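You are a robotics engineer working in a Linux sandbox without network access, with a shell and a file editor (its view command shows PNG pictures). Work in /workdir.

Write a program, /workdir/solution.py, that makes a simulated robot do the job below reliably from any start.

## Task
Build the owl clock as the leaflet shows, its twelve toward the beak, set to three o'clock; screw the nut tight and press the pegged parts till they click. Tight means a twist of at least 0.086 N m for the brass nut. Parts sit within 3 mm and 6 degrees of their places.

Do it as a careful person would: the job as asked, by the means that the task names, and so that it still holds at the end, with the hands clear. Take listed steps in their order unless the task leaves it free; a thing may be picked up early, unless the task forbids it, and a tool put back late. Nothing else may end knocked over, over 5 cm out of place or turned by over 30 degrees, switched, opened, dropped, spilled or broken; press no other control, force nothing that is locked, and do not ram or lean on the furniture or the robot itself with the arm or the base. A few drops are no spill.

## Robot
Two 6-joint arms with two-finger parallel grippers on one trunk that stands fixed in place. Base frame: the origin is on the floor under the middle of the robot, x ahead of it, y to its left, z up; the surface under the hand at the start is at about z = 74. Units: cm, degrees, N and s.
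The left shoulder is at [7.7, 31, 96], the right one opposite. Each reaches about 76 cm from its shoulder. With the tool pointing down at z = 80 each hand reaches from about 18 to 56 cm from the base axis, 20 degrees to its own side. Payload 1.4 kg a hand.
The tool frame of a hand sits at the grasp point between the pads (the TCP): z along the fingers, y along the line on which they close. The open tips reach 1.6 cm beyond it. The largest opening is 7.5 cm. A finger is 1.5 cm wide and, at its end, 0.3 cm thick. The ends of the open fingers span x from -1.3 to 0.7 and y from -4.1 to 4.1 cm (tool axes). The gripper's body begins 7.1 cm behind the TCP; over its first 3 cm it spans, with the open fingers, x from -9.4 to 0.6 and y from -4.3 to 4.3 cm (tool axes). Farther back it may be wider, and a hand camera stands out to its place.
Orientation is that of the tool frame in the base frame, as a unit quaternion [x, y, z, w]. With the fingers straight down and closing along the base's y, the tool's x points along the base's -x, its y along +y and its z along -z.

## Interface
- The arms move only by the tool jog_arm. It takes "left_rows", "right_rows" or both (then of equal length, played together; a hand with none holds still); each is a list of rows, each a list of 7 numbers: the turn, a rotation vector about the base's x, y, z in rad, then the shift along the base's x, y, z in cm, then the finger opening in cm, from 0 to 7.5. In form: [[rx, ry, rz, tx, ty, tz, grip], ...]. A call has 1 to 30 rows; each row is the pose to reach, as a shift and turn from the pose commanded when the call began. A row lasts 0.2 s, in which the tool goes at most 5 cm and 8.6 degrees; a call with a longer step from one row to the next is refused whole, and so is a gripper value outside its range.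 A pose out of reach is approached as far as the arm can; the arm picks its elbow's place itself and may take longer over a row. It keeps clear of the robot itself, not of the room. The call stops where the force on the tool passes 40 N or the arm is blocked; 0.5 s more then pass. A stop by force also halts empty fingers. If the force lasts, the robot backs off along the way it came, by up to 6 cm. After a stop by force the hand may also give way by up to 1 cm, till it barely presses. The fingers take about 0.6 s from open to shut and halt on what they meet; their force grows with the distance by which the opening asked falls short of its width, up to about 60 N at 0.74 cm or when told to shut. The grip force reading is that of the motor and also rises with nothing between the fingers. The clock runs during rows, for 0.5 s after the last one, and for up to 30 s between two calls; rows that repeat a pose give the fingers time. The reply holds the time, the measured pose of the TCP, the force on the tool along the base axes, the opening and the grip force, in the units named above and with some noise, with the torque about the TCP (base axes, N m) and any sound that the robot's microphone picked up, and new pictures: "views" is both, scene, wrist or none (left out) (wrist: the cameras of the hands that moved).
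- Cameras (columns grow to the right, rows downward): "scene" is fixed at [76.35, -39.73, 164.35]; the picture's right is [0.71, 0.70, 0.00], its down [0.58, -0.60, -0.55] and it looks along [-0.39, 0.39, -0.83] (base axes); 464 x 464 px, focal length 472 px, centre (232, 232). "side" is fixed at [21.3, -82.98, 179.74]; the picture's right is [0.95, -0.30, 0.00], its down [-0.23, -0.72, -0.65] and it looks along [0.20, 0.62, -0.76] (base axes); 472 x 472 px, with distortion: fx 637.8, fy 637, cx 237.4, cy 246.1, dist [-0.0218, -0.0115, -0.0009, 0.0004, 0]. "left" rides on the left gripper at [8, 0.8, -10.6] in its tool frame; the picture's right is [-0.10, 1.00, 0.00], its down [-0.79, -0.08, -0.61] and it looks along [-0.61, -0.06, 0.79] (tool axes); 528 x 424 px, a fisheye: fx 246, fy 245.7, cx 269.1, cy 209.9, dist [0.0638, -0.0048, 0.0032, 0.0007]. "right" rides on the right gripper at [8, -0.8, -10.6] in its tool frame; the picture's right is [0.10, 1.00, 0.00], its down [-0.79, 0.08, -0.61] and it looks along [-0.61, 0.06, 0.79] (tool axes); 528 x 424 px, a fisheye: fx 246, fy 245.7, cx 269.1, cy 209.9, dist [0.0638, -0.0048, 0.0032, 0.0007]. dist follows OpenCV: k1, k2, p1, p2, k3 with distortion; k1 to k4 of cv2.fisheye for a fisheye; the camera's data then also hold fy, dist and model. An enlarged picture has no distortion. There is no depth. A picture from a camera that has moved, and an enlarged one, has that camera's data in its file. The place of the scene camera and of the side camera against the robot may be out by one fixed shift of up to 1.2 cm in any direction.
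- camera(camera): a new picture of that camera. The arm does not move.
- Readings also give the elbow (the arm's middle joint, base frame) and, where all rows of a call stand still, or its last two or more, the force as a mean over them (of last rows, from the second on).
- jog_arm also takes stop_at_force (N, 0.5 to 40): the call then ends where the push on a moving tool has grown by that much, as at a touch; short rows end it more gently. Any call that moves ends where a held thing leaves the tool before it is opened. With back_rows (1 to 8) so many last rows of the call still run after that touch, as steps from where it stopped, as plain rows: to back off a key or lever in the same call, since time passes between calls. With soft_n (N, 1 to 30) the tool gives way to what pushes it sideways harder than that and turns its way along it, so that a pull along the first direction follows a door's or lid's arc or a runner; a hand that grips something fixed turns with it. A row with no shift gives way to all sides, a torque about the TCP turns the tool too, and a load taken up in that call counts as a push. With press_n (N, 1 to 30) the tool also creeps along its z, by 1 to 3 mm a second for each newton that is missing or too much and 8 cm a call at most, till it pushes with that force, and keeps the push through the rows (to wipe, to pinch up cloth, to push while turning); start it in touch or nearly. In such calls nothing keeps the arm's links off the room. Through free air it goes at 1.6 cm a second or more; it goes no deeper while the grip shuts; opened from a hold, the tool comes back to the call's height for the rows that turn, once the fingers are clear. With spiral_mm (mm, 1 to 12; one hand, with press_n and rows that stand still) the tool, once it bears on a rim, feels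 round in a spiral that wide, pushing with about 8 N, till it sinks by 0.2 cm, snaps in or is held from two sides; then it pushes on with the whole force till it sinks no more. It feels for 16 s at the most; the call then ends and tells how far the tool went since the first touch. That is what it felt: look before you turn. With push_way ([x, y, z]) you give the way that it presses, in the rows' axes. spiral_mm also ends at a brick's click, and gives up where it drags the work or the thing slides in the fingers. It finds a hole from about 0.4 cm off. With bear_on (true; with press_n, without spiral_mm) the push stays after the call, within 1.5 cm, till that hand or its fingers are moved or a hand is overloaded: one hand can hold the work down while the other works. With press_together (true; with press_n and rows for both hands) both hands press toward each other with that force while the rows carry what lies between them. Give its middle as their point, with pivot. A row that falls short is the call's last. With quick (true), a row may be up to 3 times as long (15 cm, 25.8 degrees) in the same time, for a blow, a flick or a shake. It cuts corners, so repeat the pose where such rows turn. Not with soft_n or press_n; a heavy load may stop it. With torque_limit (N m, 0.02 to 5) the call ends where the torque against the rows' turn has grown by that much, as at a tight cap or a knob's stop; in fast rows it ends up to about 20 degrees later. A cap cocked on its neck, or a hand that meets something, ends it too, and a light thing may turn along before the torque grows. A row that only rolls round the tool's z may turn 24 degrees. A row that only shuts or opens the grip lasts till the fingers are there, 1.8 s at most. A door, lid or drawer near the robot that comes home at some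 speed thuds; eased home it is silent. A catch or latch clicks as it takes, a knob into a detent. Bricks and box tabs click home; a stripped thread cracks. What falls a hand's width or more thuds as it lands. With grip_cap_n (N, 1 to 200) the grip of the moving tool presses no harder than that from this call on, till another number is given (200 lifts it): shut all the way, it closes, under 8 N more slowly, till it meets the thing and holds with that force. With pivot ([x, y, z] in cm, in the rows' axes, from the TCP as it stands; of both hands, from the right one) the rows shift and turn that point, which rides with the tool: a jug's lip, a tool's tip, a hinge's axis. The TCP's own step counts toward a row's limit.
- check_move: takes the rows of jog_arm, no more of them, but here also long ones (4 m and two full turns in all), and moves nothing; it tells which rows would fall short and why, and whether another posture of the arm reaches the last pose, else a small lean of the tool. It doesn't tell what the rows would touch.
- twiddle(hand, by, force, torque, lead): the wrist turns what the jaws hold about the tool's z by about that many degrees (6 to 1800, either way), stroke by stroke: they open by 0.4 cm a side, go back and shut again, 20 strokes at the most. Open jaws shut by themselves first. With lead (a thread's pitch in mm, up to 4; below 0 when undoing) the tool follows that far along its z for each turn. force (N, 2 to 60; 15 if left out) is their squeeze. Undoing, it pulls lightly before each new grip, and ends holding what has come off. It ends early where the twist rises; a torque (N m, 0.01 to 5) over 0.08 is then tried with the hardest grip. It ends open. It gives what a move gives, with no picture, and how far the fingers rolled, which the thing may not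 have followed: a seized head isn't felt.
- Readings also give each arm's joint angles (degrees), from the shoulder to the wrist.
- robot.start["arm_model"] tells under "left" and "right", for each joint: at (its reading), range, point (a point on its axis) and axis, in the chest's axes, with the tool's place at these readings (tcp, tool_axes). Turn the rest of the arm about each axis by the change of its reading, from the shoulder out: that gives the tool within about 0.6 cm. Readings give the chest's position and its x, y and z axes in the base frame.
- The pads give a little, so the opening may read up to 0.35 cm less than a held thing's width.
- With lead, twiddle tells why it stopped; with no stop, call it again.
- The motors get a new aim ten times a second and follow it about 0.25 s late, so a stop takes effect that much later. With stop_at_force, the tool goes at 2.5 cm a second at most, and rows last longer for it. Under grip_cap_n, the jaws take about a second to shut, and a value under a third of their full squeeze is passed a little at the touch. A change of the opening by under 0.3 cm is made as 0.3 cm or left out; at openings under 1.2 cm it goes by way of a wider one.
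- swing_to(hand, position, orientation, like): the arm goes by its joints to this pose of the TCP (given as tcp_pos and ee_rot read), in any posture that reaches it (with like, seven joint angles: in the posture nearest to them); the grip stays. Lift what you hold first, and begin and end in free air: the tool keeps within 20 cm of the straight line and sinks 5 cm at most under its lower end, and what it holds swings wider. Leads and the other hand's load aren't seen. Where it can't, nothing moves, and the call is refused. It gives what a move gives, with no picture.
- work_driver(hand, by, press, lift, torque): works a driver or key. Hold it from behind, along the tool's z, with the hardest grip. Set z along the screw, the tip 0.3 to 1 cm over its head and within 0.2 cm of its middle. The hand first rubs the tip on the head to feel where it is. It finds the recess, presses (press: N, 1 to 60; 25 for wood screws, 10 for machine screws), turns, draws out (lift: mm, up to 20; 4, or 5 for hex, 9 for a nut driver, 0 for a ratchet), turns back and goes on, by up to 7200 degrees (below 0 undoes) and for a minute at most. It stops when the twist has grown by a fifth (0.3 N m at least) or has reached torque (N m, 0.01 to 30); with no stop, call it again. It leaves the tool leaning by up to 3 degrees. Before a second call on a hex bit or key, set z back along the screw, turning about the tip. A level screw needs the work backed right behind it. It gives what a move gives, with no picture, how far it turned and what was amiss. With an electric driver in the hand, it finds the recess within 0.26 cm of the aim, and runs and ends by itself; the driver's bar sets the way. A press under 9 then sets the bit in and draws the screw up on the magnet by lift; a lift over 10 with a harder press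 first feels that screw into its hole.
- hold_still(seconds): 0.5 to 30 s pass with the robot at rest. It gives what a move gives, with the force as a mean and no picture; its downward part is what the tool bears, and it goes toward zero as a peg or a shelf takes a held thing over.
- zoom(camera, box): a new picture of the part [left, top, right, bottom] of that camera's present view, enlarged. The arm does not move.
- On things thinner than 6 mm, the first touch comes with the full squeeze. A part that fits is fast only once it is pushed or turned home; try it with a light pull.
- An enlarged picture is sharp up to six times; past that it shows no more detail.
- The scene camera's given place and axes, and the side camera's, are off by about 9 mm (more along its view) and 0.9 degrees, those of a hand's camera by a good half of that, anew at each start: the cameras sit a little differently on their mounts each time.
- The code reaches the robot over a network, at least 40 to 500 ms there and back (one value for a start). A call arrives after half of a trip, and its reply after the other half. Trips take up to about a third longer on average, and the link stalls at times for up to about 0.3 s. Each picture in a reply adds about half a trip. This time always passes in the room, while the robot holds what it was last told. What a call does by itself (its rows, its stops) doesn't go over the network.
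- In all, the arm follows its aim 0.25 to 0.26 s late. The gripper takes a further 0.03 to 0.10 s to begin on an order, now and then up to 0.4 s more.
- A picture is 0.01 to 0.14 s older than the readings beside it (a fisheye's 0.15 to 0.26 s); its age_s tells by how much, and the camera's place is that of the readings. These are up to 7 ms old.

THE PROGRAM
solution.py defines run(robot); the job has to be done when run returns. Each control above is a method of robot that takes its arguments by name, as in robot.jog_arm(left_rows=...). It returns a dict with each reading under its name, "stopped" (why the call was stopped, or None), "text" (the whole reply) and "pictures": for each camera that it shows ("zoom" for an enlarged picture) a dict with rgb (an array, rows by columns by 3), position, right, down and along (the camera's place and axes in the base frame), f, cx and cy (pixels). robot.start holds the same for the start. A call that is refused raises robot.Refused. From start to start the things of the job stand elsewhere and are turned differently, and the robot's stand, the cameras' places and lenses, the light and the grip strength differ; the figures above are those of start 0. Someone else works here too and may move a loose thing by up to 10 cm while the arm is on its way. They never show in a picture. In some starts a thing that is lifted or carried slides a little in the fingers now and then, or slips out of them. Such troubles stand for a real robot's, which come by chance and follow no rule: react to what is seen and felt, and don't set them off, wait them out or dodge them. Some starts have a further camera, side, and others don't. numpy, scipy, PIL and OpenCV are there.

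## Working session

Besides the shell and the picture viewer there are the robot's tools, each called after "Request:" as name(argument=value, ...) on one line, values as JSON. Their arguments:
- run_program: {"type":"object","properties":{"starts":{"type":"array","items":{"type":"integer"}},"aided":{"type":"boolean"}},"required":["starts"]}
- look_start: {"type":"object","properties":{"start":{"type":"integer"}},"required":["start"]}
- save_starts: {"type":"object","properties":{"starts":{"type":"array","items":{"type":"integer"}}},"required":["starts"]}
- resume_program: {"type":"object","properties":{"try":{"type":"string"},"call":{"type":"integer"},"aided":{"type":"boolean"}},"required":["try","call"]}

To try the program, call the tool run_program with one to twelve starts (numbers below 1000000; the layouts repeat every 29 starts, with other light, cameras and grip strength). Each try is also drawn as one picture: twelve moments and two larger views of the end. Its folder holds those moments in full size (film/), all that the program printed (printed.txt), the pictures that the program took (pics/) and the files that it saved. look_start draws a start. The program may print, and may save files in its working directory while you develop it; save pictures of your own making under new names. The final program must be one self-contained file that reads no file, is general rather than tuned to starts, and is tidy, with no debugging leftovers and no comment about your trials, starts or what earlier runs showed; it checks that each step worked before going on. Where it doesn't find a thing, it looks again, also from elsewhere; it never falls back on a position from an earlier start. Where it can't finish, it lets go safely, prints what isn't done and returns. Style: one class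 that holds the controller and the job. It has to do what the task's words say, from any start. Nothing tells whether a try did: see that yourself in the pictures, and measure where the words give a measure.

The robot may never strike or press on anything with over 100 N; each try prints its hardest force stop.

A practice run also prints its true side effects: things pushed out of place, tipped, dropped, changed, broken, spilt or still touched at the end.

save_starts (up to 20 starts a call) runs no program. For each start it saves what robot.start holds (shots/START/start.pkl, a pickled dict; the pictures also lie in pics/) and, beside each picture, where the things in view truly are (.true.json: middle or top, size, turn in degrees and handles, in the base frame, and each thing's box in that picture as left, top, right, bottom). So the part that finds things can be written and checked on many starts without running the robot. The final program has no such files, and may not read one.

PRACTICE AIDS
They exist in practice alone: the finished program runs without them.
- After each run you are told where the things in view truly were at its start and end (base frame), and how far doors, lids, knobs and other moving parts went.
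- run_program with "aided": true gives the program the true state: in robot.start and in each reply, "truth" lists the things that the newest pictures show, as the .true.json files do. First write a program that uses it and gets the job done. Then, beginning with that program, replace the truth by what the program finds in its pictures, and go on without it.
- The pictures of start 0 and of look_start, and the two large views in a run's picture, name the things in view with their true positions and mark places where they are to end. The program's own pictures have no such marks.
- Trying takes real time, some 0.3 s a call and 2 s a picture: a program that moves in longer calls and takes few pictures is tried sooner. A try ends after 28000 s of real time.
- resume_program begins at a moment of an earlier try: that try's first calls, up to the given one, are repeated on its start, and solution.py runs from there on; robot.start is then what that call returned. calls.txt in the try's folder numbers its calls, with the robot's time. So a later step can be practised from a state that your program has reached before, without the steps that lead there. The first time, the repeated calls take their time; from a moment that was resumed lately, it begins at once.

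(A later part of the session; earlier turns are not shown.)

```bash
cd /workdir && cat src/e_planning.py
```

```text
    # -------------------------------------------------------------- keeping clear

    def lying(self, without=None):
        return [thing for thing in self.things
                if thing is not without and all(thing is not arm.holds for arm in self.arms)]

    def relief(self, without=None, margin=.25):
        """A map of the heights of the lying things, each grown by the margin."""
        heights = np.full(MAP_SHAPE, TABLE, 'f4')
        solids = [(apply(self.place(thing), body.corners), body.opaque) for thing in self.lying(without)
                  if without is None or thing.on is not without for body in thing.model]
        for corners, filled in sorted(solids, key=lambda item: item[0][:, 2].max()):
            outline = cv2.convexHull(map_cells(corners).astype('i4')[:, ::-1].copy())
            cv2.drawContours(heights, [outline], 0, float(corners[:, 2].max()), cv2.FILLED if filled else 1)
        return grown(heights, margin)

    @staticmethod
    def gaps(heights, tools, points):
        """How far points, riding with one tool pose or many, stay above a map of heights."""
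        world = points @ np.swapaxes(tools[..., :3, :3], -1, -2) + tools[..., None, :3, 3]
        cells = map_cells(world)
        return world[..., 2] - heights[cells[..., 0], cells[..., 1]]

    def clearance(self, heights, tools, points):
        return self.gaps(heights, tools, points).min(-1)

    @staticmethod
    def hand_points(arm, *gaps):
        """Points on the fingers at these openings, on the gripper's body and on the camera, in the tool's frame."""
        return np.vstack([finger_points(*gaps), GRIPPER_FRONT, apply(arm.mount, stack(box(0, 0, 1.3), -2.6, -1.3, 0))])

    def load_points(self, arm):
        """Points on the hand and on what it holds, in the tool's frame."""
        points = self.hand_points(arm, arm.gap, arm.grip)
        if arm.holds is None:
            return points
        return np.vstack([points] + [apply(arm.holds.in_hand, body.points[::4]) for body in arm.holds.model])

    def park(self, arm):
        self.travel(arm, upright(27, arm.shoulder[1] * 1.5, 94, np.sign(arm.shoulder[1]) * 35 * DEG), 88)

    def use(self, arm):
        """Gives this arm the table: the other one goes aside. Its stops may have reset this arm's command."""
        if self.working is not arm:
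            self.park(self.working)
            self.working, arm.anchored = arm, False

    def route(self, arm, goal, height):
        """The joints' path that rises over what lies on the way, swings across and comes down to the goal."""
        start = self.tool(arm)
        q0, q1 = arm.q, self.joints_for(arm, goal)
        shares = np.linspace(0, 1, int(np.abs(q1 - q0).max() / (2 * DEG)) + 2)
        swing = np.array([forward(arm.shoulder, q0 + share * (q1 - q0)) for share in shares])
        swing[:, :3, 3] += np.c_[1 - shares, shares] @ np.array([start - swing[0], goal - swing[-1]])[:, :3, 3]
        heights = self.relief(margin=1.5)
        if np.linalg.norm((goal - start)[:2, 3]) > 6:
            heights = np.maximum(heights, TABLE + (2.9 if arm.holds else 6.4))
        above = self.clearance(heights, swing, self.load_points(arm))
        height = max(height, (swing[:, 2, 3] - above).max() + 1.3)
        swing[:, 2, 3] = np.interp(shares, (0, 1), (max(height, start[2, 3]), max(height, goal[2, 3])))
        first, last = (raised(T, max(0, height - T[2, 3])) for T in (start, goal))
        return [*self.line(arm, start, first), *self.joints_for(arm, swing[1:-1]), self.joints_for(arm, last),
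                *self.line(arm, last, goal)]

    def travel(self, arm, goal, height=0.):
        """Takes the hand to a goal. Where the arm falls short, it draws in and sets out anew."""
        self.use(arm)
        arm.approaches = 0
        for _ in range(3):
            self.anchor(arm)
            self.glide(arm, self.route(arm, goal, height))
            if not self.cut_short:
                return
            self.anchor(arm)
            self.glide(arm, [arm.q + np.array([0, -14, 12, 2, 0, 0]) * DEG])
        raise InterruptedError('the arm does not get to where it is needed')

    def shift(self, arm, goal, speed=3.5):
        """Goes straight to the goal."""
        self.glide(arm, self.line(arm, self.tool(arm), goal), speed)

    def rise(self, arm, height):
        self.shift(arm, raised(self.tool(arm), height))

    # -------------------------------------------------------------- fine moves

    def play_joints(self, arm, aims, pressing=False):
        aims = np.clip(aims, arm.limits[0] + 1.5 * DEG, arm.limits[1] - 1.5 * DEG)
        self.play(arm, [forward(arm.shoulder, q) for q in aims], pressing)

    def slopes(self, arm, q):
        """How fast the tool rises as each joint turns."""
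        heights = np.array([self.tool(arm, q=q + change)[2, 3] for change in PROBES])
        return (heights[1:] - heights[0]) / TINY

    def approach(self, arm, goal, height):
        """Backs off upward and comes to stand a height above a goal, by the shoulder alone short of it.

        Every joint arrives from its usual side, so that its friction and backlash are known.
        """
        if not arm.anchored:
            self.rise(arm, 1)
            self.anchor(arm)
        if np.linalg.norm(step_between(self.tool(arm), goal)[3:5]) > 3.5 * DEG:
            log('re-aim', step_between(self.tool(arm), goal) / UNITS)
            self.rise(arm, 1.5)
            self.shift(arm, raised(goal, height + 2))
        side = (WAYS < 0).astype(int), np.arange(6)
        q = self.joints_for(arm, goal, WAYS)
        q[1] += height / self.slopes(arm, q)[1]
        end = q + arm.friction[side]
        away = end - WAYS * (RUN_UP + 2 * FRICTION)
        rising = np.where([0, 1, 1, 0, 0, 0], away, backward(arm.shoulder, arm.aim)[0])
        arm.approaches += 1
        rest = end - WAYS * EASE
        self.play_joints(arm, [rising, away, away, *np.linspace(end - WAYS * RUN_UP, end, 6), end, rest, rest])
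        if self.cut_short:
            raise InterruptedError('the arm has no room to work')
        arm.pull = WAYS
        note('approach', (q - arm.q) / DEG, self.landing(arm, goal))
        learned = arm.friction[side] + np.clip(q - arm.q, -.8 * DEG, .8 * DEG) / min(8, .7 + arm.approaches)
        arm.friction[side] = np.clip(learned, WAYS * FRICTION - 1.3 * DEG, WAYS * FRICTION + 1.3 * DEG)

    def landing(self, arm, goal, load=np.eye(4)):
        """How far off the tool, or a load in it, will be when the shoulder alone has brought it down to a goal."""
        q = arm.q.copy()
        for _ in range(2):
            q[1] += (goal - self.tool(arm, q=q) @ load)[2, 3] / self.slopes(arm, q)[1]
        return (self.tool(arm, q=q) @ load - goal)[:2, 3]

    def dip(self, arm, depth):
        """Lowers the tool by the shoulder alone, while friction holds the other joints."""
        rest = backward(arm.shoulder, arm.aim)[0]
        end = rest.copy()
        end[1] = max(rest[1], arm.q[1] + arm.friction[0, 1]) - depth / self.slopes(arm, arm.q)[1]
        self.play_joints(arm, [*np.linspace(rest, end, 7)[1:], end])

    def come_down(self, arm, goal, height, wide=.2, deep=.33):
        """After an approach, lowers the tool to the goal; anew where it would land too wide or has sunk too deep."""
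        for attempt in range(9):
            if np.linalg.norm(self.landing(arm, goal)) < wide + .025 * attempt:
                for share in (.9, 1, 1):
                    depth = (self.tool(arm) - goal)[2, 3]
                    if depth > .07:
                        self.dip(arm, share * depth - max(0, depth - 2) / 5)
                note('down', (goal - self.tool(arm))[:3, 3])
                if (goal - self.tool(arm))[2, 3] < deep:
                    return
            self.approach(arm, goal, height)
        raise InterruptedError('the hand does not settle where it should')

    def strain(self, arm, force, q):
        """By how much each motor has to be set off from its joint to press straight down with a force."""
        return -force * self.slopes(arm, q) / 100 / STIFFNESS

    def push(self, arm, force):
        lead = np.where(WAYS > 0, *arm.friction) * [.4, 1, 1, 1, .4, .4]
        start, end = backward(arm.shoulder, arm.aim)[0], arm.q + lead + self.strain(arm, force, arm.q)
        self.play_joints(arm, [*np.linspace(start, end, 5)[1:], end], pressing=True)

    def relax(self, arm):
        """Takes the push off."""
        self.play_joints(arm, np.linspace(backward(arm.shoulder, arm.aim)[0], arm.q, 5)[1:], pressing=True)

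    # -------------------------------------------------------------- planning

    def eased(self, part):
        """A part's place, but higher if it lies tilted: a fingertip may then graze the ground."""
        return raised(self.place(part), .3 * part.tilted)

    def opening(self, part, grasp):
        """The widest opening with which the fingers come down round a part, clear of the things beside it."""
        for spare in (6.5, 5., 3.5, 2., 1.1)[0 if part.kind == 'movement' else 3:]:
            gap, heights = min(7.5, grasp.width + spare), self.relief(part, min(.5, spare / 4))
            if self.clearance(heights, self.eased(part) @ grasp.tool, finger_points(gap)) > .05:
                return gap
        return grasp.width + TIGHT_SPARE

    def grasp_costs(self, arm, grasps, places, maps, spare):
        """For a part lying at each of the places, what each grasp costs; inf where it can't be done."""
        tools = places[..., None, :, :] @ np.array([grasp.tool for grasp in grasps])
        room = np.minimum(self.room(arm, tools), self.room(arm, raised(tools, 3)) + .1)
        costs = np.where(room > 0, 4 * (1 - np.minimum(room, 1)) ** 2, np.inf)
        for index, grasp in enumerate(grasps):
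            points = self.hand_points(arm, grasp.width, min(7.5, grasp.width + spare))
            for heights, penalty in zip(maps, (np.inf, 1.5)):
                open_ = np.isfinite(costs[..., index])
                if open_.any():
                    blocked = self.clearance(heights, tools[..., index, :, :][open_], points) < .05
                    costs[..., index][open_] += np.where(blocked, penalty, 0)
        return costs

    @staticmethod
    def fitting_costs(grasps):
        return np.array([grasp.cost + ((grasp.lean / DEG - 5) / 10) ** 2 for grasp in grasps])

    def goal_of(self, job):
        """Where a step's part belongs. The parts on the shaft are centred on the movement."""
        goal = self.place(self.board) @ job.place
        if job.top > 6:
            goal[:2, 3] = self.place(self.named('movement')[0])[:2, 3]
        return goal

    def named(self, kind):
        return [thing for thing in self.things if own_kind(thing.kind) == kind]

    def placing_costs(self, arm, job, part):
        """What each grasp costs at a step's place, and the turn that a round part should have there."""
        grasps = GRASPS[job.kind]
        maps = [self.relief(part, margin) for margin in (.2, .5)]
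        costs = self.grasp_costs(arm, grasps, self.goal_of(job)[None], maps, .9)[0]
        costs += self.fitting_costs(grasps)
        if job.kind == 'nut':
            strokes = self.plan_strokes(self.goal_of(job))
            costs += [abs(wrap(self.heading(self.goal_of(job) @ grasp.tool) - strokes.start + .3))
                      if strokes.arm is arm and strokes.lean == grasp.lean else np.inf for grasp in grasps]
        turns = np.zeros(len(grasps))
        if job.kind in ROUND:
            best = costs.reshape(-1, len(LEANS)).argmin(0) * len(LEANS) + np.arange(len(LEANS))
            best = np.resize(best, len(grasps))
            turns = np.array([grasps[b].heading - grasp.heading for b, grasp in zip(best, grasps)])
            costs = costs[best]
        return costs, turns

    def free_spots(self, part, yaws):
        """Poses on the table, between the things, where the part could be laid down, and if possible none failed."""
        outlines = [apply(self.place(thing), body.corners)[:, :2] for thing in self.things for body in thing.model]
        self.known_table = cv2.convexHull(np.vstack(outlines + [self.known_table]).astype('f4'))[:, 0]
        spots = np.array([flat(x, y, TABLE, yaw) for x in np.arange(24, 56, 2.) for y in np.arange(-34, 56, 2.)
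                          if cv2.pointPolygonTest(self.known_table, (x, y), True) > 3 for yaw in yaws])
        points = np.vstack([body.points[::3] for body in part.model] + [np.zeros((1, 3))]) * [1, 1, 0]
        free = self.clearance(self.relief(part, 1.6), spots, points) > -.01
        good = free & np.all(np.linalg.norm(spots[:, None, :2, 3] - self.bad_spots, axis=2) > 6, axis=1)
        return spots[good if good.any() else free]

    def surroundings(self, part):
        """The maps of heights that a hand at a part must and should keep clear of."""
        return [self.relief(part, margin) for margin in (.3, .9)]

    def picking_costs(self, arm, job, part, maps):
        """What each grasp costs where the part lies. Once dragging has been tried, tight ones are allowed."""
        grasps, here = GRASPS[part.kind], self.eased(part)
        tries = [sum(hand is arm and tried is grasp for hand, tried in job.tried) for grasp in grasps]
        costs = self.grasp_costs(arm, grasps, here[None], maps, 1.1)[0]
        if job.drags:
            tight = self.grasp_costs(arm, grasps, here[None], [self.relief(part, 0)], TIGHT_SPARE)[0]
            costs = np.minimum(costs, tight + 12)
        return costs + 1.5 * np.array(tries)

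    def plan(self, job, part):
        """The cheapest next move for a part: to its place, or to a spot where it can be taken anew."""
        if part.kind in FALLEN:
            return min((self.plan_righting(arm, job, part) for arm in self.arms), key=lambda plan: plan.cost)
        grasps, here, maps = GRASPS[job.kind], self.place(part), self.surroundings(part)
        plans, picks, ends = [], [], []
        for arm in self.arms:
            picking = self.picking_costs(arm, job, part, maps)
            placing, turns = self.placing_costs(arm, job, part)
            best = (picking + placing).argmin()
            plans.append(Record(cost=picking[best] + placing[best], arm=arm, part=part, grasp=grasps[best],
                                turn=turns[best], spot=None))
            picking += [grasp.cost / 3 + (grasp.lean / DEG / 35) ** 2 + 2 * (grasp.lean > 48 * DEG) for grasp in grasps]
            picks += [(picking[k], arm, grasps[k]) for k in picking.argsort()[:5] if np.isfinite(picking[k])]
            ends += [(placing[k], arm, grasps[k]) for k in placing.argsort()[:24] if np.isfinite(placing[k])]
        least = min((end[0] for end in ends), default=np.inf) + REGRASP_COST
        if picks and min(plan.cost for plan in plans) > least:
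            spots = self.free_spots(part, [0] if part.kind in ROUND else np.arange(0, 360, 20) * DEG)
            onward = np.min([cost + self.grasp_costs(arm, [grasp], spots, maps, 1.1)[:, 0]
                             for cost, arm, grasp in ends], axis=0)
            onward += np.linalg.norm(spots[:, :2, 3] - here[:2, 3], axis=1) / 60
            order = onward.argsort()[:400]
            for cost, arm, grasp in picks:
                yaws = np.arange(0, 360, 30) * DEG if job.kind in ROUND else np.zeros(1)
                turned = spots[order, None] @ spin(2, yaws)
                total = cost + onward[order, None] + self.grasp_costs(arm, [grasp], turned, maps, 1.1)[..., 0]
                best = np.unravel_index(total.argmin(), total.shape)
                plans.append(Record(cost=total[best] + REGRASP_COST, arm=arm, part=part, grasp=grasp,
                                    turn=0., spot=turned[best]))
        return min(plans, key=lambda plan: plan.cost)

    def plan_righting(self, arm, job, part):
        """The move that turns a fallen part by a quarter toward upright, or else lays it better for that."""
        maps, toppled = self.surroundings(part), 'toppled ' + job.kind
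        picking = self.picking_costs(arm, job, part, maps) + [grasp.cost for grasp in GRASPS[part.kind]]
        grasp = end = GRASPS[part.kind][picking.argmin()]
        if grasp.lean < 0:
            end = waist_grasp(toppled if part.kind in ROUND else job.kind, 0, RIGHTING_LEANS[1])
        spots = self.free_spots(part, np.arange(0, 360, 20) * DEG)
        costs = self.grasp_costs(arm, [end, GRASPS[toppled][0]], raised(spots, .2), maps, 1.1).sum(1)
        costs += np.linalg.norm((spots - self.place(part))[:, :2, 3], axis=1) / 30
        return Record(cost=picking.min() + costs.min(), arm=arm, part=part, grasp=grasp,
                      spot=spots[costs.argmin()] @ end.tool @ inverse(grasp.tool))

    def plan_drag(self, job, part):
        """The arm, the touch and the free way by which a part is best slid to where it can be taken, or None."""
        here, grasps, maps = self.place(part), GRASPS[part.kind], self.surroundings(part)
        footprint = np.vstack([body.points[::3] for body in part.model]) * [1, 1, 0]
        bare, plans = self.relief(part, 0), []
        for way in np.arange(0, 360, 20) * DEG:
            spots = np.array([pose(length * flat(yaw=way)[:3, 0]) @ here for length in range(15)])
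            overlaps = (self.gaps(bare, spots, footprint) < -.3).sum(1)
            spots = spots[np.logical_and.accumulate(overlaps <= overlaps[0] + 1)][::2]
            if len(spots) < 2:
                continue
            ease = np.min([np.minimum((self.grasp_costs(arm, grasps, raised(spots, .3 * part.tilted), maps, 1.1)
                                       + self.fitting_costs(grasps) / 3).min(1),
                                      8 + np.linalg.norm(spots[:, :2, 3] - arm.shoulder[:2], axis=1) / 8)
                           for arm in self.arms], axis=0)
            ends = 2 * ease + .2 * np.arange(len(spots)) + 4 * sum(abs(wrap(way - tried)) < .5 for tried in job.drags)
            ends[2:] += 2 * np.logical_or.accumulate(self.clearance(maps[1], spots[2:], footprint) < -.3)
            touches = drag_touches(part.model, way - yaw_of(here))
            for arm in self.arms:
                costs = np.maximum.accumulate(self.grasp_costs(arm, touches, spots, maps, 0)) + ends[:, None]
                costs = costs[1:] + [touch.cost for touch in touches]
                spot, touch = np.unravel_index(costs.argmin(), costs.shape)
                plans.append(Record(cost=costs.min(), arm=arm, touch=touches[touch], way=way, spot=spots[spot + 1]))
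        return min((plan for plan in plans if np.isfinite(plan.cost)), key=lambda plan: plan.cost, default=None)

    def working_costs(self, places):
        """For the board at each of the places, how hard its pegs are to reach."""
        return sum(np.min([self.grasp_costs(arm, GRASPS[job.kind], places @ job.place, [], 0)
                           + self.fitting_costs(GRASPS[job.kind]) for arm in self.arms], axis=(0, 2)).clip(0, 99)
                   for job in self.steps if job.kind != 'face' and job.part is None)

    def plan_board_shift(self):
        """The arm, grasp and spot for a small shift of the board that brings far pegs within reach, or None."""
        here, grasps, heights = self.place(self.board), GRASPS['board'], self.relief(self.board, .8)
        present = self.working_costs(here[None])[0]
        log('working cost', present)
        if present < 70:
            return None
        middle = flat(*middle_of(self.board.model))
        outline = np.vstack([body.points[::3] for body in self.board.model[:4]]) * [1, 1, 0]
        ways = np.array([[here @ middle @ flat(share * x, share * y, 0, share * turn * DEG) @ inverse(middle)
                          for share in (.4, .7, 1)] for x, y in np.vstack([circle(4, 12), circle(2, 6), [0, 0]])
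                         for turn in range(-24, 25, 8)])
        spots = ways[self.clearance(heights, ways, outline).min(1) > -.01, -1]
        if not len(spots):
            return None
        costs = np.array([self.grasp_costs(arm, grasps, spots, [heights], 1.1)
                          + self.grasp_costs(arm, grasps, here[None], [heights], 1.1) for arm in self.arms])
        costs += self.fitting_costs(grasps) / 3 + self.working_costs(spots)[:, None]
        arm, spot, grasp = np.unravel_index(costs.argmin(), costs.shape)
        log('after shift', costs.min(), six(inverse(here @ middle) @ spots[spot] @ middle), grasps[grasp].lean / DEG)
        return Record(arm=self.arms[arm], grasp=grasps[grasp], spot=spots[spot]) if costs.min() < present else None
```

```bash
cd /workdir && cat src/f_finding.py src/h_job.py
```

```text
    # -------------------------------------------------------------- finding the things

    def viewpoint(self, arm, target, back, height, turn=0., lean=8 * DEG):
        """The pose at a height that stands back from a target, or as near to that as the arm gets."""
        away, heading = target[:2] - arm.shoulder[:2], bearing(arm.shoulder, target) + turn
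        for distance in np.arange(max(np.linalg.norm(away) - back, 25), 24, -1.):
            T = upright(*(arm.shoulder[:2] + distance * unit(away)), height, heading, lean)
            if self.room(arm, T) > .3:
                break
        return T

    @staticmethod
    def overviews(arm):
        """Poses from which the arm's half of the table shows: its middle, near, far and far middle part."""
        side = np.sign(arm.shoulder[1])
        views = (33, 10, 99, 20, 22), (27, 32, 99, 0, 20), (47, 32, 97, 0, 28), (46, 12, 96, 20, 26)
        return [upright(x, 10 + side * y, z, -side * yaw * DEG, lean * DEG) for x, y, z, yaw, lean in views]

    def go_to_view(self, arm, view, height=0.):
        """Takes the hand to a pose from which to look, or as far toward it as the arm gets."""
        with going_on():
            self.travel(arm, view, height)

    def look_at(self, arm, thing, span=0.):
        """Measures a thing in an enlarged picture. A wide search also checks the movement's tab."""
        picture = self.snap(arm, self.bounds(thing, 1 + span))
        fit = self.measure(arm, picture, thing, span)
        if fit and thing.kind == 'movement' and span > 1.5:
            self.mind_tab(arm, picture, thing)
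        return fit

    def look_at_board(self, arm):
        """Measures the board from where the hand is, also where it has been moved."""
        picture = self.snap(arm)
        fit = self.board and self.measure(arm, picture, self.board)
        if fit and fit.score > .62:
            return fit
        found = find_board(top_view(picture, self.camera(arm), self.hand_screens(arm)))
        if found is None:
            return fit
        if self.board is None:
            self.board = self.add_thing('board', found)
            self.loosen(self.board, 4)
        log('  board sought', fit and fit.score, six(inverse(self.place(self.board)) @ found))
        return self.measure(arm, picture, self.board, 1.4, found) or fit

    def seek_board(self, arm):
        """Looks for the board from higher and higher up."""
        views = [self.viewpoint(arm, self.place(self.board)[:3, 3], 6, 91, 0, 16 * DEG)] if self.board else []
        for view in views + self.overviews(arm):
            self.go_to_view(arm, view)
            if self.look_at_board(arm):
                return
        raise RuntimeError('the owl board is not to be seen')

    def calibrate_arm(self, arm):
        """Learns the arm's errors by looking at the board in postures like those of the work."""
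        for back, z, turn, lean in ((4, 90, 0, 12), (2, 85, -50, 0), (2, 85, 50, 0), (4, 86, 0, 28),
                                    (4, 84, 95, 0), (4, 84, -95, 0), (8, 81, 10, 8)):
            middle = apply(self.place(self.board), [0, 4, 0])
            self.go_to_view(arm, self.viewpoint(arm, middle, back, z, turn * DEG, lean * DEG))
            if not self.look_at_board(arm):
                self.seek_board(arm)

    def missing(self, kind):
        return sum(job.kind == kind for job in self.steps) > len(self.named(kind))

    def forget(self, part):
        """Gives up the knowledge of a part, but for the place near which to look for it."""
        self.lost_at = self.place(part)[:3, 3]
        self.things = [thing for thing in self.things if thing is not part]
        for job in self.steps:
            if job.part is part:
                job.part = None

    def scan(self, arm, near=None, radius=16):
        """Looks over the table from where the hand is and takes in the parts that are missing.

        Within a radius of the place near, a part may also lie on or against other things.
        """
        picture = self.snap(arm)
        self.measure(arm, picture, self.board, 1.)
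        back, eye = inverse(self.camera(arm)), self.camera(arm)[:3, 3]
        models = dict(board=MODELS['board'][4:], face=FACE_COLOURS)
        known = [(models.get(thing.kind, thing.model), back @ self.place(thing), 0) for thing in self.lying()]
        blobs = find_blobs(top_view(picture, self.camera(arm), self.hand_screens(arm), known))
        for blob in sorted(blobs, key=lambda blob: (not blob.free, np.linalg.norm(blob.middle - eye))):
            stray = near is not None and np.linalg.norm((blob.middle - near)[:2]) < radius
            if not stray:
                blob.kinds = [kind for kind in blob.kinds if blob.free and .55 < blob.area / LOOKS[kind][1] < 1.7]
            if np.linalg.norm(blob.middle - eye) < 56 and any(map(self.missing, blob.kinds)):
                self.identify(arm, blob, stray)

    def supports(self, eye, point):
        """The heights of the tops that the line of sight to a point on the table passes closely over."""
        heights, disc = self.relief(margin=0), stack(np.vstack([circle(1.6, 14), circle(.8, 6)]), 0)
        levels = [z for z in np.unique(heights).tolist()
                  if (np.abs(self.gaps(heights, flat(*sighted(eye, point, z), z), disc)) < .02).mean() > .2]
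        return levels or [TABLE]

    def fit_kind(self, arm, picture, blob, kind, z, level, span):
        """Fits a kind of part to a blob, as lying level at a height or tilted near it, and rates the fit."""
        camera, screens, model = self.camera(arm), self.hand_screens(arm), MODELS[kind]
        guess = inverse(camera) @ flat(*(sighted(camera[:3, 3], blob.middle, z) - middle_of(model)), z)
        turns = np.zeros(1) if kind in ROUND else np.arange(0, 360, 8) * DEG
        spread = np.r_[.5, .5, (.2, .01, .01) if level else (.5, .15, .15), 1e-3 if kind in ROUND else .15]
        fits = []
        for sector in turns.reshape(5 if kind in FALLEN and kind not in ROUND else 1, -1):
            start = search_plane(picture, model, guess, span, sector, screens)
            fit = fit_edges(picture, model, start, np.diag(spread ** 2), screens, None, NEAR if level else FAR)
            sunk = max(0, TABLE - apply(camera @ fit.pose, model[0].corners)[:, 2].min())
            merit = fit.score + (.14 - .15 * abs(fit.step[2]) if level else -.3 * sunk)
            if kind in FALLEN:
                merit += .3 * fit.good[fit.edges.body == 1].sum() / 16 - .12
            fits.append(Record(merit=merit, score=fit.score, kind=kind, z=z, level=level, place=camera @ fit.pose))
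            note('  kind', kind, z, level, fit.score, merit, fit.step / UNITS)
        return max(fits, key=lambda fit: fit.merit)

    def identify(self, arm, blob, stray):
        """Takes an enlarged picture of a blob and adds the part whose model fits it best."""
        picture = self.snap(arm, blob.middle + stack(circle(np.sqrt(blob.area) * .7 + 2 + 2 * stray), 0))
        levels = self.supports(self.camera(arm)[:3, 3], blob.middle)
        kinds, rests = blob.kinds, [(z, True) for z in levels]
        if self.lost_at is not None:
            kinds = kinds + [kind for kind in FALLEN if own_kind(kind) in kinds and self.missing(own_kind(kind))]
        if stray:
            rests += [(levels[0] + rise, False) for rise in (.5, 1.6)]
        best = max((self.fit_kind(arm, picture, blob, kind, z, level, 1.4 + stray)
                    for kind in kinds for z, level in rests if level or kind not in FALLEN), key=lambda fit: fit.merit)
        kind, found = own_kind(best.kind), best.place
        log('blob', blob.middle[:2], round(blob.area, 1), stray, best.kind, best.score, best.level, np.array(levels), six(found))
        if (best.score < .6 or not self.missing(kind)
                or any(np.linalg.norm((self.place(other) - found)[:2, 3]) < 2.3 for other in self.named(kind))):
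            return
        x, y, _ = apply(inverse(self.place(self.board)), found[:3, 3])
        on_board = min((plate.planes @ [x, y, .6, 1]).max() for plate in self.board.model[:4]) < 0
        sure = best.level and len(levels) == 1
        place = flat(*found[:2, 3], best.z if sure else max(TABLE, found[2, 3]), yaw_of(found))
        part = self.add_thing(best.kind, place, self.board if on_board else None)
        if not sure:
            self.tilt(part, found)
        if not self.measure(arm, picture, part, .4):
            self.things.pop()
        elif kind == 'movement':
            self.mind_tab(arm, picture, part)

    def survey(self):
        """Calibrates each arm and camera, and finds the board and the parts."""
        for arm in self.arms[::-1]:
            views = self.overviews(arm)
            self.go_to_view(arm, views[0], 90)
            self.calibrate_camera(arm)
            if not self.look_at_board(arm):
                self.seek_board(arm)
            self.calibrate_arm(arm)
            for view in views[1:3]:
                self.go_to_view(arm, view)
                self.scan(arm)
        for kind in LOOKS:
            self.seek(kind)

    def seek(self, kind, near=None):
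        """Looks for the missing parts of a kind: round the place near if given, then everywhere."""
        views = []
        if near is not None:
            views = [(self.working, self.viewpoint(self.working, near, back, z, turn * DEG, lean * DEG))
                     for back, z, turn, lean in ((6, 92, 0, 12), (14, 94, 25, 24), (0, 90, -30, 16))]
        for arm in sorted(self.arms, key=lambda arm: arm is not self.working):
            views += [(arm, view) for view in self.overviews(arm)[::-1]]
        looks = [(arm, view, near, 16) for arm, view in views]
        looks += [(arm, flat(2, 5, -4) @ view @ spin(2, 15 * DEG), self.place(self.board)[:3, 3], 60)
                  for arm, view in views[:-9:-1]]
        for arm, view, middle, radius in looks:
            if not self.missing(kind):
                return
            arm.grip = 7.5
            self.go_to_view(arm, view)
            self.scan(arm, middle, radius)
        if self.missing(kind):
            raise RuntimeError(f'no {kind} is to be seen')

    # -------------------------------------------------------------- the job

    def bring(self, job):
        """Makes the next move with a part for a step. Returns whether it has come onto its peg."""
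        self.seek(job.kind, self.lost_at)
        parts = [part for part in self.named(job.kind) if not part.done]
        parts = [part for part in parts if part.on] or parts
        plan = min((self.plan(job, part) for part in parts), key=lambda plan: plan.cost)
        log('plan', plan.part.kind, plan.arm.hand, plan.grasp.lean / DEG, plan.cost, six(self.place(plan.part))[[0, 1, 5]],
            plan.spot is not None and six(plan.spot)[[0, 1, 5]])
        if not np.isfinite(plan.cost):
            if any(np.isfinite(self.placing_costs(arm, job, plan.part)[0]).any() for arm in self.arms):
                self.drag(job, plan.part)
            else:
                self.shift_board()
            return False
        job.tried.append((plan.arm, plan.grasp))
        self.pick(plan.arm, plan.part, plan.grasp)
        if plan.spot is not None:
            self.lay_down(plan.arm, plan.spot)
            return False
        self.clicked = False
        self.thread_on(plan.arm, job, plan.turn)
        job.part = plan.part
        self.drive_home(plan.arm, job)
        if not (self.clicked or self.is_on_peg(plan.arm, job)):
            job.part = None
            raise InterruptedError(f'the {job.kind} has not gone onto its peg')
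        if job.kind != 'nut':
            self.let_go(plan.arm, self.board)
            self.rise(plan.arm, 3)
        return True

    def find_on_seat(self, job):
        """Checks a step's part from where the hand is, and if need be from other sides."""
        arm = self.working
        for turn in (None, -40, 40):
            if turn:
                arm.grip = 7.5
                self.go_to_view(arm, self.viewpoint(arm, self.goal_of(job)[:3, 3], 3, 85, turn * DEG))
            seat = self.check_seat(arm, job)
            if seat:
                return seat
        return None

    def true_up(self, job):
        """Takes a part that is still loose on its peg and turns it till it points the right way."""
        costs = [self.placing_costs(arm, job, job.part)[0] for arm in self.arms]
        index, best = np.unravel_index(np.argmin(costs), np.shape(costs))
        arm = self.arms[index]
        self.take(arm, job.part, GRASPS[job.kind][best])
        for _ in range(4):
            turn = wrap(yaw_of(self.goal_of(job)) - yaw_of(self.place(job.part)))
            log('true up', turn / DEG, rel(self, job.kind))
            if abs(turn) < DEG:
                break
            self.turn_held(arm, turn, 0, .5)
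            self.measure_held(arm)
        if job.clicks:
            self.drive_home(arm, job)
        self.relax(arm)
        self.let_go(arm, self.board)
        self.rise(arm, 3)

    def make_fast(self, job):
        """Sees to it that a part on its peg has clicked home, sits low and points the right way."""
        if job.kind == 'face':
            self.named('movement')[0].model = SHAFT_ABOVE_FACE
        if job.kind == 'nut':
            return self.screw_nut(job)
        for attempt in range(6):
            seat, loose = self.find_on_seat(job), job.clicks and not self.clicked
            if not seat and not (loose and attempt == 0 and job.kind in POINTERS):
                self.lose(job.part, 'is not on its peg')
            if seat and (loose or not job.clicks) and abs(seat.turn) > (2 + .6 * attempt) * DEG:
                self.true_up(job)
            elif loose or seat.height > .25 and job.kind in TOPS:
                self.press_from_above(job)
            elif seat.height < .25:
                if abs(seat.turn) > 6 * DEG:
                    self.flaws.append(f'the {job.kind} has clicked home {abs(seat.turn) / DEG:.0f} degrees askew')
                return
        raise RuntimeError(f'the {job.kind} does not go home')

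    def tick_off(self, job):
        """Marks a step as done. A clock hand is from now on taken to be centred on the shaft."""
        part = job.part
        part.done, part.z = True, job.place[2, 3]
        if job.kind in POINTERS:
            seat = flat(*self.goal_of(job)[:3, 3], yaw_of(self.place(part)))
            self.put(part, seat, self.named('movement')[0], .008)
            self.spread[part.slots[2:4], part.slots[2:4]] += [(2 * DEG) ** 2, .04 ** 2]

    def install(self, job):
        """Does one step of the leaflet, and goes on after setbacks."""
        for _ in range(20):
            with going_on():
                self.empty_hand()
                if job.part or self.bring(job):
                    self.make_fast(job)
                    return self.tick_off(job)
        raise RuntimeError(f'the {job.kind} cannot be put in its place')

    def prepare_board(self):
        for _ in range(4):
            with going_on():
                return self.shift_board()

    def withdraw(self):
        """Lets go of what is held, and takes the hand away from the work."""
        for _ in range(3):
            with contextlib.suppress(*TROUBLES, self.robot.Refused):
                self.empty_hand()
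                return self.park(self.working)

    def build(self):
        try:
            self.survey()
            self.prepare_board()
            for job in self.steps:
                self.install(job)
            print(', but '.join(['The owl clock is built', *self.flaws]) + '.')
        except (*TROUBLES, self.robot.Refused) as reason:
            left = [job.kind for job in self.steps if not (job.part and job.part.done)]
            print(f'Giving up: {reason}. Not done: {", ".join(left)}.')
        self.withdraw()


def run(robot):
    OwlClockBuilder(robot).build()
```

```bash
cd /workdir && cat src/g_handling.py
```

```text
    # -------------------------------------------------------------- taking and laying down

    def lose(self, part, reason):
        if part is not self.board:
            self.forget(part)
        raise InterruptedError(f'the {part.kind} {reason}')

    def reach_for(self, arm, part, tool, height):
        """Brings the tool down from a height to a pose that is given in a part's frame, correcting by sight."""
        planned = self.place(part)
        self.travel(arm, raised(planned @ tool, 5))
        if part.on or part is self.board:
            self.look_at_board(arm)
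        if not self.look_at(arm, part, 1.8):
            self.lose(part, 'is not where it was')
        change = step_between(planned, self.place(part))
        if np.linalg.norm(change[:2]) > 1.2 or abs(change[5]) > 12 * DEG:
            raise InterruptedError(f'the {part.kind} lies a little elsewhere')
        self.approach(arm, self.place(part) @ tool, height)
        if not (self.look_at(arm, part) or self.look_at(arm, part, 1.)):
            self.lose(part, 'has gone from under the hand')
        self.come_down(arm, self.place(part) @ tool, height)

    def hold(self, arm, part):
        part.taken = part.in_hand = inverse(self.tool(arm)) @ self.place(part)
        part.width, part.slid, arm.holds = arm.gap, False, part

    def take(self, arm, part, grasp):
        """Shuts the fingers on a part with a grasp."""
        arm.grip = opening = self.opening(part, grasp)
        self.reach_for(arm, part, grasp.tool, grasp.high - grasp.low + .6)
        log('gripping at', six(inverse(self.place(part) @ grasp.tool) @ self.tool(arm)))
        self.set_grip(arm, 0, grip_cap_n=CARRY_GRIP)
        self.loosen(part, .3)
        self.look_at(arm, part, .6)
        aside = step_between(self.tool(arm), self.place(part) @ grasp.tool)[0]
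        log('gap', arm.gap, grasp.width, aside)
        if not -.5 < arm.gap - grasp.width < .3 or abs(aside) > .65:
            self.set_grip(arm, opening)
            raise InterruptedError(f'the fingers have missed the {part.kind}')
        self.hold(arm, part)

    def look_at_held(self, arm, picture=None):
        if not self.measure_held(arm, picture):
            raise InterruptedError(f'the {arm.holds.kind} has slid in the fingers')

    def pick(self, arm, part, grasp):
        self.take(arm, part, grasp)
        self.rise(arm, 1.8)
        self.look_at_held(arm)
        log('lifted', six(grasp.tool @ part.taken), six(grasp.tool @ part.in_hand), SCORES[-1:])

    def let_go(self, arm, on=None, spare=1.):
        part = arm.holds
        place = self.place(part)
        arm.holds = None
        self.put(part, place, on, .3)
        self.set_grip(arm, arm.gap + spare)

    def lay_down(self, arm, spot):
        """Lays the held part down at a spot. One that was fallen, or doesn't show there, has to be found anew."""
        part, bad_spots = arm.holds, self.bad_spots
        self.bad_spots = np.vstack([bad_spots, spot[:2, 3]])
        self.travel(arm, raised(spot @ inverse(part.in_hand), 2.5))
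        self.measure_held(arm)
        self.approach(arm, spot @ inverse(part.in_hand), .8)
        self.dip(arm, (self.place(part) - spot)[2, 3] + .2)
        self.let_go(arm)
        part.z, self.bad_spots = TABLE, bad_spots
        self.rise(arm, 3)
        if part.kind in FALLEN or not self.look_at(arm, part, 1.2):
            self.forget(part)

    def put_aside(self, arm):
        """Lays the held part on the nearest free spot that the hand reaches, to be examined anew."""
        part = arm.holds
        grasp = Record(tool=inverse(part.in_hand), width=part.width)
        spots = self.free_spots(part, np.arange(0, 360, 20) * DEG)
        costs = self.grasp_costs(arm, [grasp], raised(spots, .2), self.surroundings(part), 1.1)[:, 0]
        costs += np.linalg.norm((spots - self.place(part))[:, :2, 3], axis=1) / 15
        self.lay_down(arm, spots[costs.argmin()])
        self.forget(part)

    def drag(self, job, part):
        """Slides a part that no grasp reaches along with the fingertips."""
        plan = self.plan_drag(job, part)
        job.drags.append(plan.way if plan else 0.)
        if plan is None:
            self.lose(part, 'is hard to get at')
        arm, touch, z = plan.arm, plan.touch, self.place(part)[2, 3]
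        arm.grip = touch.width
        self.reach_for(arm, part, touch.tool, 1.6)
        self.push(arm, 4)
        path = self.line(arm, self.tool(arm), plan.spot @ touch.tool)
        self.glide(arm, [q + self.strain(arm, 4, q) for q in path], speed=1.)
        log('dragged', arm.hand, touch.cost, touch.lean / DEG, six(self.place(part)), six(self.tool(arm) @ inverse(touch.tool)), force(self, arm))
        moved = self.tool(arm) @ inverse(touch.tool)
        self.put(part, flat(*moved[:2, 3], z, yaw_of(moved)), part.on)
        self.relax(arm)
        self.rise(arm, 4)
        if not self.look_at(arm, part, 1.8):
            self.lose(part, 'has not kept up with the fingertips')

    def shift_board(self):
        """Where pegs lie out of reach, takes the board by its frame and slides it a little."""
        plan = self.plan_board_shift()
        if plan is None:
            return
        arm, tool = plan.arm, plan.grasp.tool
        self.take(arm, self.board, plan.grasp)
        try:
            self.shift(arm, plan.spot @ tool, 1.)
            lag = step_between(self.place(self.board), plan.spot)
            self.shift(arm, nudge(plan.spot, lag * [1, 1, 0, 0, 0, 1]) @ tool, 1.)
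            log('board shifted', lag / UNITS, step_between(self.place(self.board), plan.spot) / UNITS)
            self.relax(arm)
        finally:
            self.let_go(arm)
            self.board.z = TABLE
        self.seek_board(arm)

    def empty_hand(self):
        """After a setback, gets rid of what the working hand holds, or takes note that it is gone."""
        arm = self.working
        part = arm.holds
        if part is None:
            return
        if any(part is job.part for job in self.steps):
            self.let_go(arm, self.board)
            self.rise(arm, 3)
        elif arm.gap < part.width - .35:
            self.forget(part)
            arm.holds = None
        else:
            self.put_aside(arm)

    # -------------------------------------------------------------- fitting a part

    def shaft_marks(self):
        """The things that show where the shaft is: the movement, and the hands that sit on it."""
        return [thing for kind in ('movement', *POINTERS) for thing in self.named(kind) if thing.done]

    def look_at_work(self, arm, job):
        """Measures the board, the held part and, if it is to go on the shaft, what shows of that."""
        part, before = arm.holds, self.goal_of(job)
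        if not self.look_at_board(arm):
            self.rise(arm, 3)
            self.seek_board(arm)
            return False
        goal = self.goal_of(job)
        picture = self.snap(arm, np.vstack([self.bounds(part, 1), apply(goal, stack(circle(2.5), 0))]))
        self.look_at_held(arm, picture)
        for thing in self.shaft_marks() if job.top > 6 else [self.board]:
            self.measure(arm, picture, thing)
            note('mark', thing.kind, SCORES[-1], FITS[0].step / UNITS, self.state[thing.slots], (self.goal_of(job) - goal)[:3, 3])
        tips = apply(inverse(part.in_hand), self.hand_points(arm, arm.gap))[:, 2].min()
        if tips < -.15 or part.slid and job.kind in POINTERS + ('cap',):
            raise InterruptedError(f'the {job.kind} has slid in the fingers')
        note('look', SCORES[-3:], six(inverse(part.taken) @ part.in_hand))
        return np.linalg.norm((goal - before)[:2, 3]) < 1

    def mouth(self, job, turn):
        """The part's pose where it just meets its peg or shaft."""
        return raised(self.goal_of(job) @ flat(yaw=turn), job.top - job.place[2, 3])

    def depth(self, arm, job):
        """How far the held part has passed the top of its peg or shaft."""
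        return (self.mouth(job, 0) - self.place(arm.holds))[2, 3]

    def tool_for(self, arm, place):
        """The tool's pose with the held part at a place, tilted a little if the arm would be too stretched."""
        outward = flat(*place[:3, 3], bearing(arm.shoulder, place[:3, 3]))
        tools = outward @ spin(1, np.linspace(0, -3, 13) * DEG) @ inverse(outward) @ place @ inverse(arm.holds.in_hand)
        return next((tool for tool in tools if self.solve(arm, tool)[1] > 1.2), tools[-1])

    def come_over_peg(self, arm, job, turn):
        """Carries the held part to 2 cm above its peg."""
        for _ in range(4):
            tool = self.tool_for(arm, self.mouth(job, turn))
            if min(self.room(arm, raised(tool, height)) for height in (job.place[2, 3] - job.top, 2)) < -.04:
                break
            self.travel(arm, raised(tool, 2))
            if self.look_at_work(arm, job):
                return
        raise InterruptedError(f'the {job.kind} cannot be put in as it is held')

    def thread_on(self, arm, job, turn):
        """Lowers the held part over its peg or shaft. Each miss tells where the peg is not."""
        def catches(offsets):
            distances = np.linalg.norm(OFFSETS - offsets[..., None, :], axis=-1)
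            return 1 / (1 + (distances / job.slack) ** 6)

        self.come_over_peg(arm, job, turn)
        along = flat(yaw=self.heading(self.tool(arm)))[:2, :2]
        belief = (1 + (((OFFSETS @ along + [.02, 0]) / [.09, .06]) ** 2).sum(1) / 4) ** -3
        for _ in range(12):
            chances = catches(OFFSETS) @ belief
            for count in range(12):
                aim = flat(*OFFSETS[chances.argmax()]) @ self.mouth(job, turn)
                self.approach(arm, self.tool_for(arm, aim), HOVER)
                if count == 0 and not self.look_at_work(arm, job):
                    self.come_over_peg(arm, job, turn)
                    continue
                landing = self.landing(arm, self.mouth(job, turn), arm.holds.in_hand)
                if catches(landing) @ belief > chances.max() * (.85 - .05 * count):
                    break
            else:
                raise InterruptedError('the hand does not settle over the peg')
            self.dip(arm, .7 - self.depth(arm, job))
            for newtons, least in ((4, -1), (9, .13)):
                if least < self.depth(arm, job) < job.sunk + .08 and not self.clicked:
                    self.push(arm, newtons)
            log('dip', job.kind, _, count, landing @ along, 0, self.depth(arm, job))
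            if self.depth(arm, job) > job.sunk or self.clicked:
                return
            if self.depth(arm, job) > .13:
                self.shift(arm, raised(self.tool(arm), 1), speed=.5)
            belief = belief * (1 - .85 * catches(landing))
        raise InterruptedError(f'the {job.kind} does not find its peg')

    def slide_down(self, arm, job):
        """Slides a part down its peg till it is near its seat. Where the shaft catches it, it is jiggled."""
        def way_left():
            return (self.goal_of(job) - self.place(arm.holds))[:3, 3]

        for attempt, aside in enumerate(JIGGLE if job.top > 6 else JIGGLE[:2]):
            if self.clicked or -way_left()[2] < job.stop:
                break
            if attempt and job.top > 6:
                self.shift(arm, raised(self.tool(arm), .3), speed=.3)
            beyond = min(.5, .3 * attempt + (-.05 if job.kind == 'face' else .3))
            self.shift(arm, pose(way_left() + aside - [0, 0, beyond]) @ self.tool(arm), speed=.4)
            log('slid', way_left())
        return -way_left()[2] < job.stop

    def drive_home(self, arm, job):
        """Slides the held part down its peg and presses it till it clicks, unless it is caught on the shaft."""
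        if (self.slide_down(arm, job) or job.top < 6) and job.clicks and not self.clicked:
            self.set_grip(arm, 0, grip_cap_n=FIRM_GRIP)
            self.press_home(arm, (5, 9, 13, 17, 21, 25)[:4 if job.kind in POINTERS else 6])

    def is_on_peg(self, arm, job):
        """Whether a part that has not clicked, and may have slid in the fingers, sits well down on its peg."""
        self.measure_held(arm)
        self.look_at_board(arm)
        aside = np.linalg.norm((self.place(arm.holds) - self.goal_of(job))[:2, 3])
        least = job.sunk if job.clicks else job.top - job.place[2, 3] - job.stop - .45
        log('on peg?', job.kind, SCORES[-1], aside, self.depth(arm, job), least)
        return aside < .7 and self.depth(arm, job) > least

    def press_home(self, arm, forces):
        """Presses harder and harder till it clicks."""
        for newtons in forces:
            if self.clicked:
                break
            self.push(arm, newtons)
            log('push', newtons, force(self, arm), self.tool(arm)[2, 3])
            if self.cut_short:
                break
        self.relax(arm)

    def press_from_above(self, job):
        """Presses a part that sits on its peg with the fingertips.

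        They come down on an arc that leads toward the shoulder, so they straddle the shaft across that way.
        """
        part, (top, gap) = job.part, TOPS[job.kind]
        here, touches = self.place(part), touch_table(0, 0, top, gap)
        on_shaft = job.kind in POINTERS + ('movement',)
        maps = [self.relief(part, margin) for margin in (.1, .4)] if job.top < 6 else []
        costs = [self.grasp_costs(arm, touches, here[None], maps, 0)[0]
                 + [(touch.lean / DEG / 12) ** 2
                    + 6 * on_shaft * abs(np.sin(yaw_of(here) + touch.heading - bearing(arm.shoulder, here[:3, 3])))
                    for touch in touches] for arm in self.arms]
        index, best = np.unravel_index(np.argmin(costs), np.shape(costs))
        arm, tool = self.arms[index], touches[best].tool
        height = max(.6, (SHAFT_TOP if on_shaft else job.top) + .4 - part.z - top)
        arm.grip = gap
        self.travel(arm, raised(here @ tool, height + 2.4))
        if not self.look_at_board(arm):
            self.seek_board(arm)
            self.travel(arm, raised(self.place(part) @ tool, height + 2.4))
        self.approach(arm, self.place(part) @ tool, height)
        self.come_down(arm, self.place(part) @ tool, height, .1)
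        self.press_home(arm, (6, 12, 17, 22, 26, 30, 34) if job.clicks else (4, 8))
        self.rise(arm, height + 2.4)

    def check_seat(self, arm, job):
        """Looks at a part on its peg. Returns how high above its seat it sits and how far it is turned."""
        part = job.part
        if not self.look_at_board(arm):
            self.seek_board(arm)
        picture = self.snap(arm, self.bounds(part, 1.5))
        if job.top > 6:
            self.measure(arm, picture, self.named('movement')[0])
        goal = self.goal_of(job)
        seat = flat(*goal[:2, 3], self.place(part)[2, 3], yaw_of(self.place(part)))
        spread = np.diag([.035, .035, .3, .01, .01, 1e-3 if part.kind in ROUND else .1]) ** 2
        guess, screens = inverse(self.camera(arm)) @ seat, self.screens(arm, part)
        turns = [0.] if part.kind in ROUND else np.arange(-8, 9) * 4 * DEG
        model = [body for body in part.model if body.lines != 'hole' or part.kind == 'nut']
        starts = (guess, inverse(self.camera(arm)) @ flat(*goal[:3, 3], yaw_of(seat)),
                  search_plane(picture, model, guess, .5, turns, screens))
        fit = max((fit_edges(picture, model, guess, spread, screens, start, FAR) for start in starts),
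                  key=lambda fit: fit.score)
        log('seat', job.kind, fit.score, fit.step / UNITS, part.z - job.place[2, 3], rel(self, job.kind))
        telling = fit.good[fit.edges.body == TWELVE_MARK].sum() if part.kind == 'face' else fit.count
        if fit.score < .5 or telling < 14 or np.linalg.norm(fit.step[:2]) > .25:
            return None
        found = nudge(seat, fit.step)
        self.put(part, flat(*found[:3, 3], yaw_of(found)), self.board, .05)
        turn = 0. if part.kind in ROUND else wrap(yaw_of(found) - yaw_of(goal))
        return Record(height=(found - goal)[2, 3], turn=turn)

    # -------------------------------------------------------------- the nut

    @staticmethod
    def heading(tool):
        return np.arctan2(-tool[0, 1], tool[1, 1])

    def plan_strokes(self, place):
        """The arm, the lean and the two headings between which the nut can be turned farthest."""
        plans = []
        for arm, lean in itertools.product(self.arms, LEANS):
            outward = bearing(arm.shoulder, place[:3, 3])
            headings = outward + np.arange(110, -111, -5) * DEG
            tool = tool_on_part(Record(x=0, y=0, heading=0, low=NUT_HOLD, high=.7), lean)
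            tools = pose(place[:3, 3]) @ spin(2, headings) @ tool
            free = np.minimum(self.room(arm, tools), self.room(arm, raised(tools, 2.5))) > .2
            runs = [[heading for _, heading in run]
                    for fits, run in itertools.groupby(zip(free, headings), lambda pair: pair[0]) if fits]
            longest = max(runs, key=len, default=[outward])
            plans.append(Record(arm=arm, lean=lean, tool=tool, outward=outward, start=longest[0], end=longest[-1]))
        return max(plans, key=lambda plan: plan.start - plan.end - 3 * plan.lean)

    def turn_to(self, strokes, heading):
        """The angle by which the hand has to turn to a heading within the strokes' range."""
        return heading - strokes.outward - wrap(self.heading(self.tool(strokes.arm)) - strokes.outward)

    def swing_round(self, arm, tool, centre, angle):
        """The joints' path that turns a tool pose by an angle about the vertical through a centre."""
        return [self.joints_for(arm, pose(centre) @ flat(yaw=turn) @ pose(-centre) @ tool)
                for turn in np.linspace(0, angle, int(abs(angle) / (6 * DEG)) + 2)]

    def turn_held(self, arm, angle, force, speed):
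        """Turns the held part about its own axis while pressing it down. Returns how far it went."""
        before = self.tool(arm)
        path = self.swing_round(arm, before, self.place(arm.holds)[:3, 3], angle)
        self.glide(arm, [q + self.strain(arm, force, q) for q in path], speed)
        return wrap(self.heading(self.tool(arm)) - self.heading(before) - angle / 2) + angle / 2

    def retake_nut(self, job, strokes, heading, grip):
        """Turns the open hand to a heading above the nut, looks at it and takes it anew."""
        def goal():
            return flat(*self.goal_of(job)[:2, 3], self.place(nut)[2, 3], heading) @ strokes.tool

        arm, nut = strokes.arm, job.part
        above, arm.grip = raised(self.tool(arm), 1.8), 4.4
        if np.linalg.norm((goal() - above)[:2, 3]) > 2:
            self.travel(arm, raised(goal(), 3))
        else:
            self.glide(arm, self.swing_round(arm, above, self.place(nut)[:3, 3], self.turn_to(strokes, heading)))
        self.approach(arm, goal(), 1.2)
        expected = nut.z
        if not self.check_seat(arm, job):
            self.find_on_seat(job) or self.lose(nut, 'is not on the shaft')
            raise InterruptedError('the nut did not show from the hand')
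        nut.z = max(job.place[2, 3], expected + .4 * (nut.z - expected))
        if np.linalg.norm(self.landing(arm, goal())) > 1.:
            raise InterruptedError('the nut is no longer under the hand')
        self.come_down(arm, goal(), 1.2, deep=nut.z + NUT_HOLD - job.place[2, 3] - .13)
        log('retake', nut.z, six(inverse(goal()) @ self.tool(arm)), rel(self, 'face'))
        self.set_grip(arm, 0, grip_cap_n=grip)
        self.put(nut, flat(*self.goal_of(job)[:2, 3], self.place(nut)[2, 3]), self.board, .05)
        self.hold(arm, nut)

    def stroke(self, job, strokes):
        """Turns the nut through one stroke, near its seat in short turns. Returns whether it is tight.

        The twist that is read includes the joints' friction, so it is set against that of earlier turns.
        """
        arm, nut, seat = strokes.arm, job.part, job.place[2, 3]
        height, firm = min(self.place(nut)[2, 3] - TABLE - seat, NUT_RUN), 0
        for _ in range(30):
            left = self.turn_to(strokes, strokes.end)
            if firm == 2 or left > -5 * DEG:
                break
            far = (height - .07) / NUT_PITCH * 2 * np.pi
            angle = max(left, -5 * DEG if firm else min(-far, -15 * DEG))
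            turned = self.turn_held(arm, angle, force=3 if height > .45 else 1, speed=3 if far > 1 else 1)
            height += turned / (2 * np.pi) * NUT_PITCH
            self.twists.append(self.reply[arm.hand + '_ft_torque'][2])
            firm = firm + 1 if height < .15 and self.twists[-1] > np.percentile(self.twists, 40) + NUT_TWIST else 0
            log('turned', round(height, 3), angle / DEG, self.twists[-1], firm, rel(self, 'nut'))
        self.relax(arm)
        self.let_go(arm, self.board, 2.)
        nut.z = seat + max(0, height)
        return firm == 2

    def slacken_nut(self, job, strokes):
        self.retake_nut(job, strokes, strokes.end, FIRM_GRIP)
        self.turn_held(strokes.arm, min(110 * DEG, strokes.start - strokes.end), 0, 1)
        self.relax(strokes.arm)
        self.let_go(strokes.arm, self.board, 2.)
        self.rise(strokes.arm, 3)

    def screw_nut(self, job):
        """Screws the nut down stroke by stroke, and sees to it that the face under it stays true.

        The fingers slip on the nut before the thread takes harm.
        """
        strokes = self.plan_strokes(self.goal_of(job))
        face = next(step for step in self.steps if step.kind == 'face')
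        arm, grip, seat = strokes.arm, NUT_GRIP, job.place[2, 3]
        for _ in range(int(20 * np.pi / (strokes.start - strokes.end + .1)) + 8):
            if arm.holds is None:
                self.retake_nut(job, strokes, strokes.start, grip)
            tight = self.stroke(job, strokes)
            if job.part.z <= seat:
                grip = min(grip + 5, FIRM_GRIP)
            if job.part.z > seat + .15:
                continue
            self.rise(arm, 3)
            found = self.find_on_seat(face)
            if found and abs(found.turn) > (4.5 if tight else 2.5) * DEG:
                if tight:
                    self.slacken_nut(job, strokes)
                self.true_up(face)
            elif tight:
                return
        raise RuntimeError('the nut does not get tight')
```

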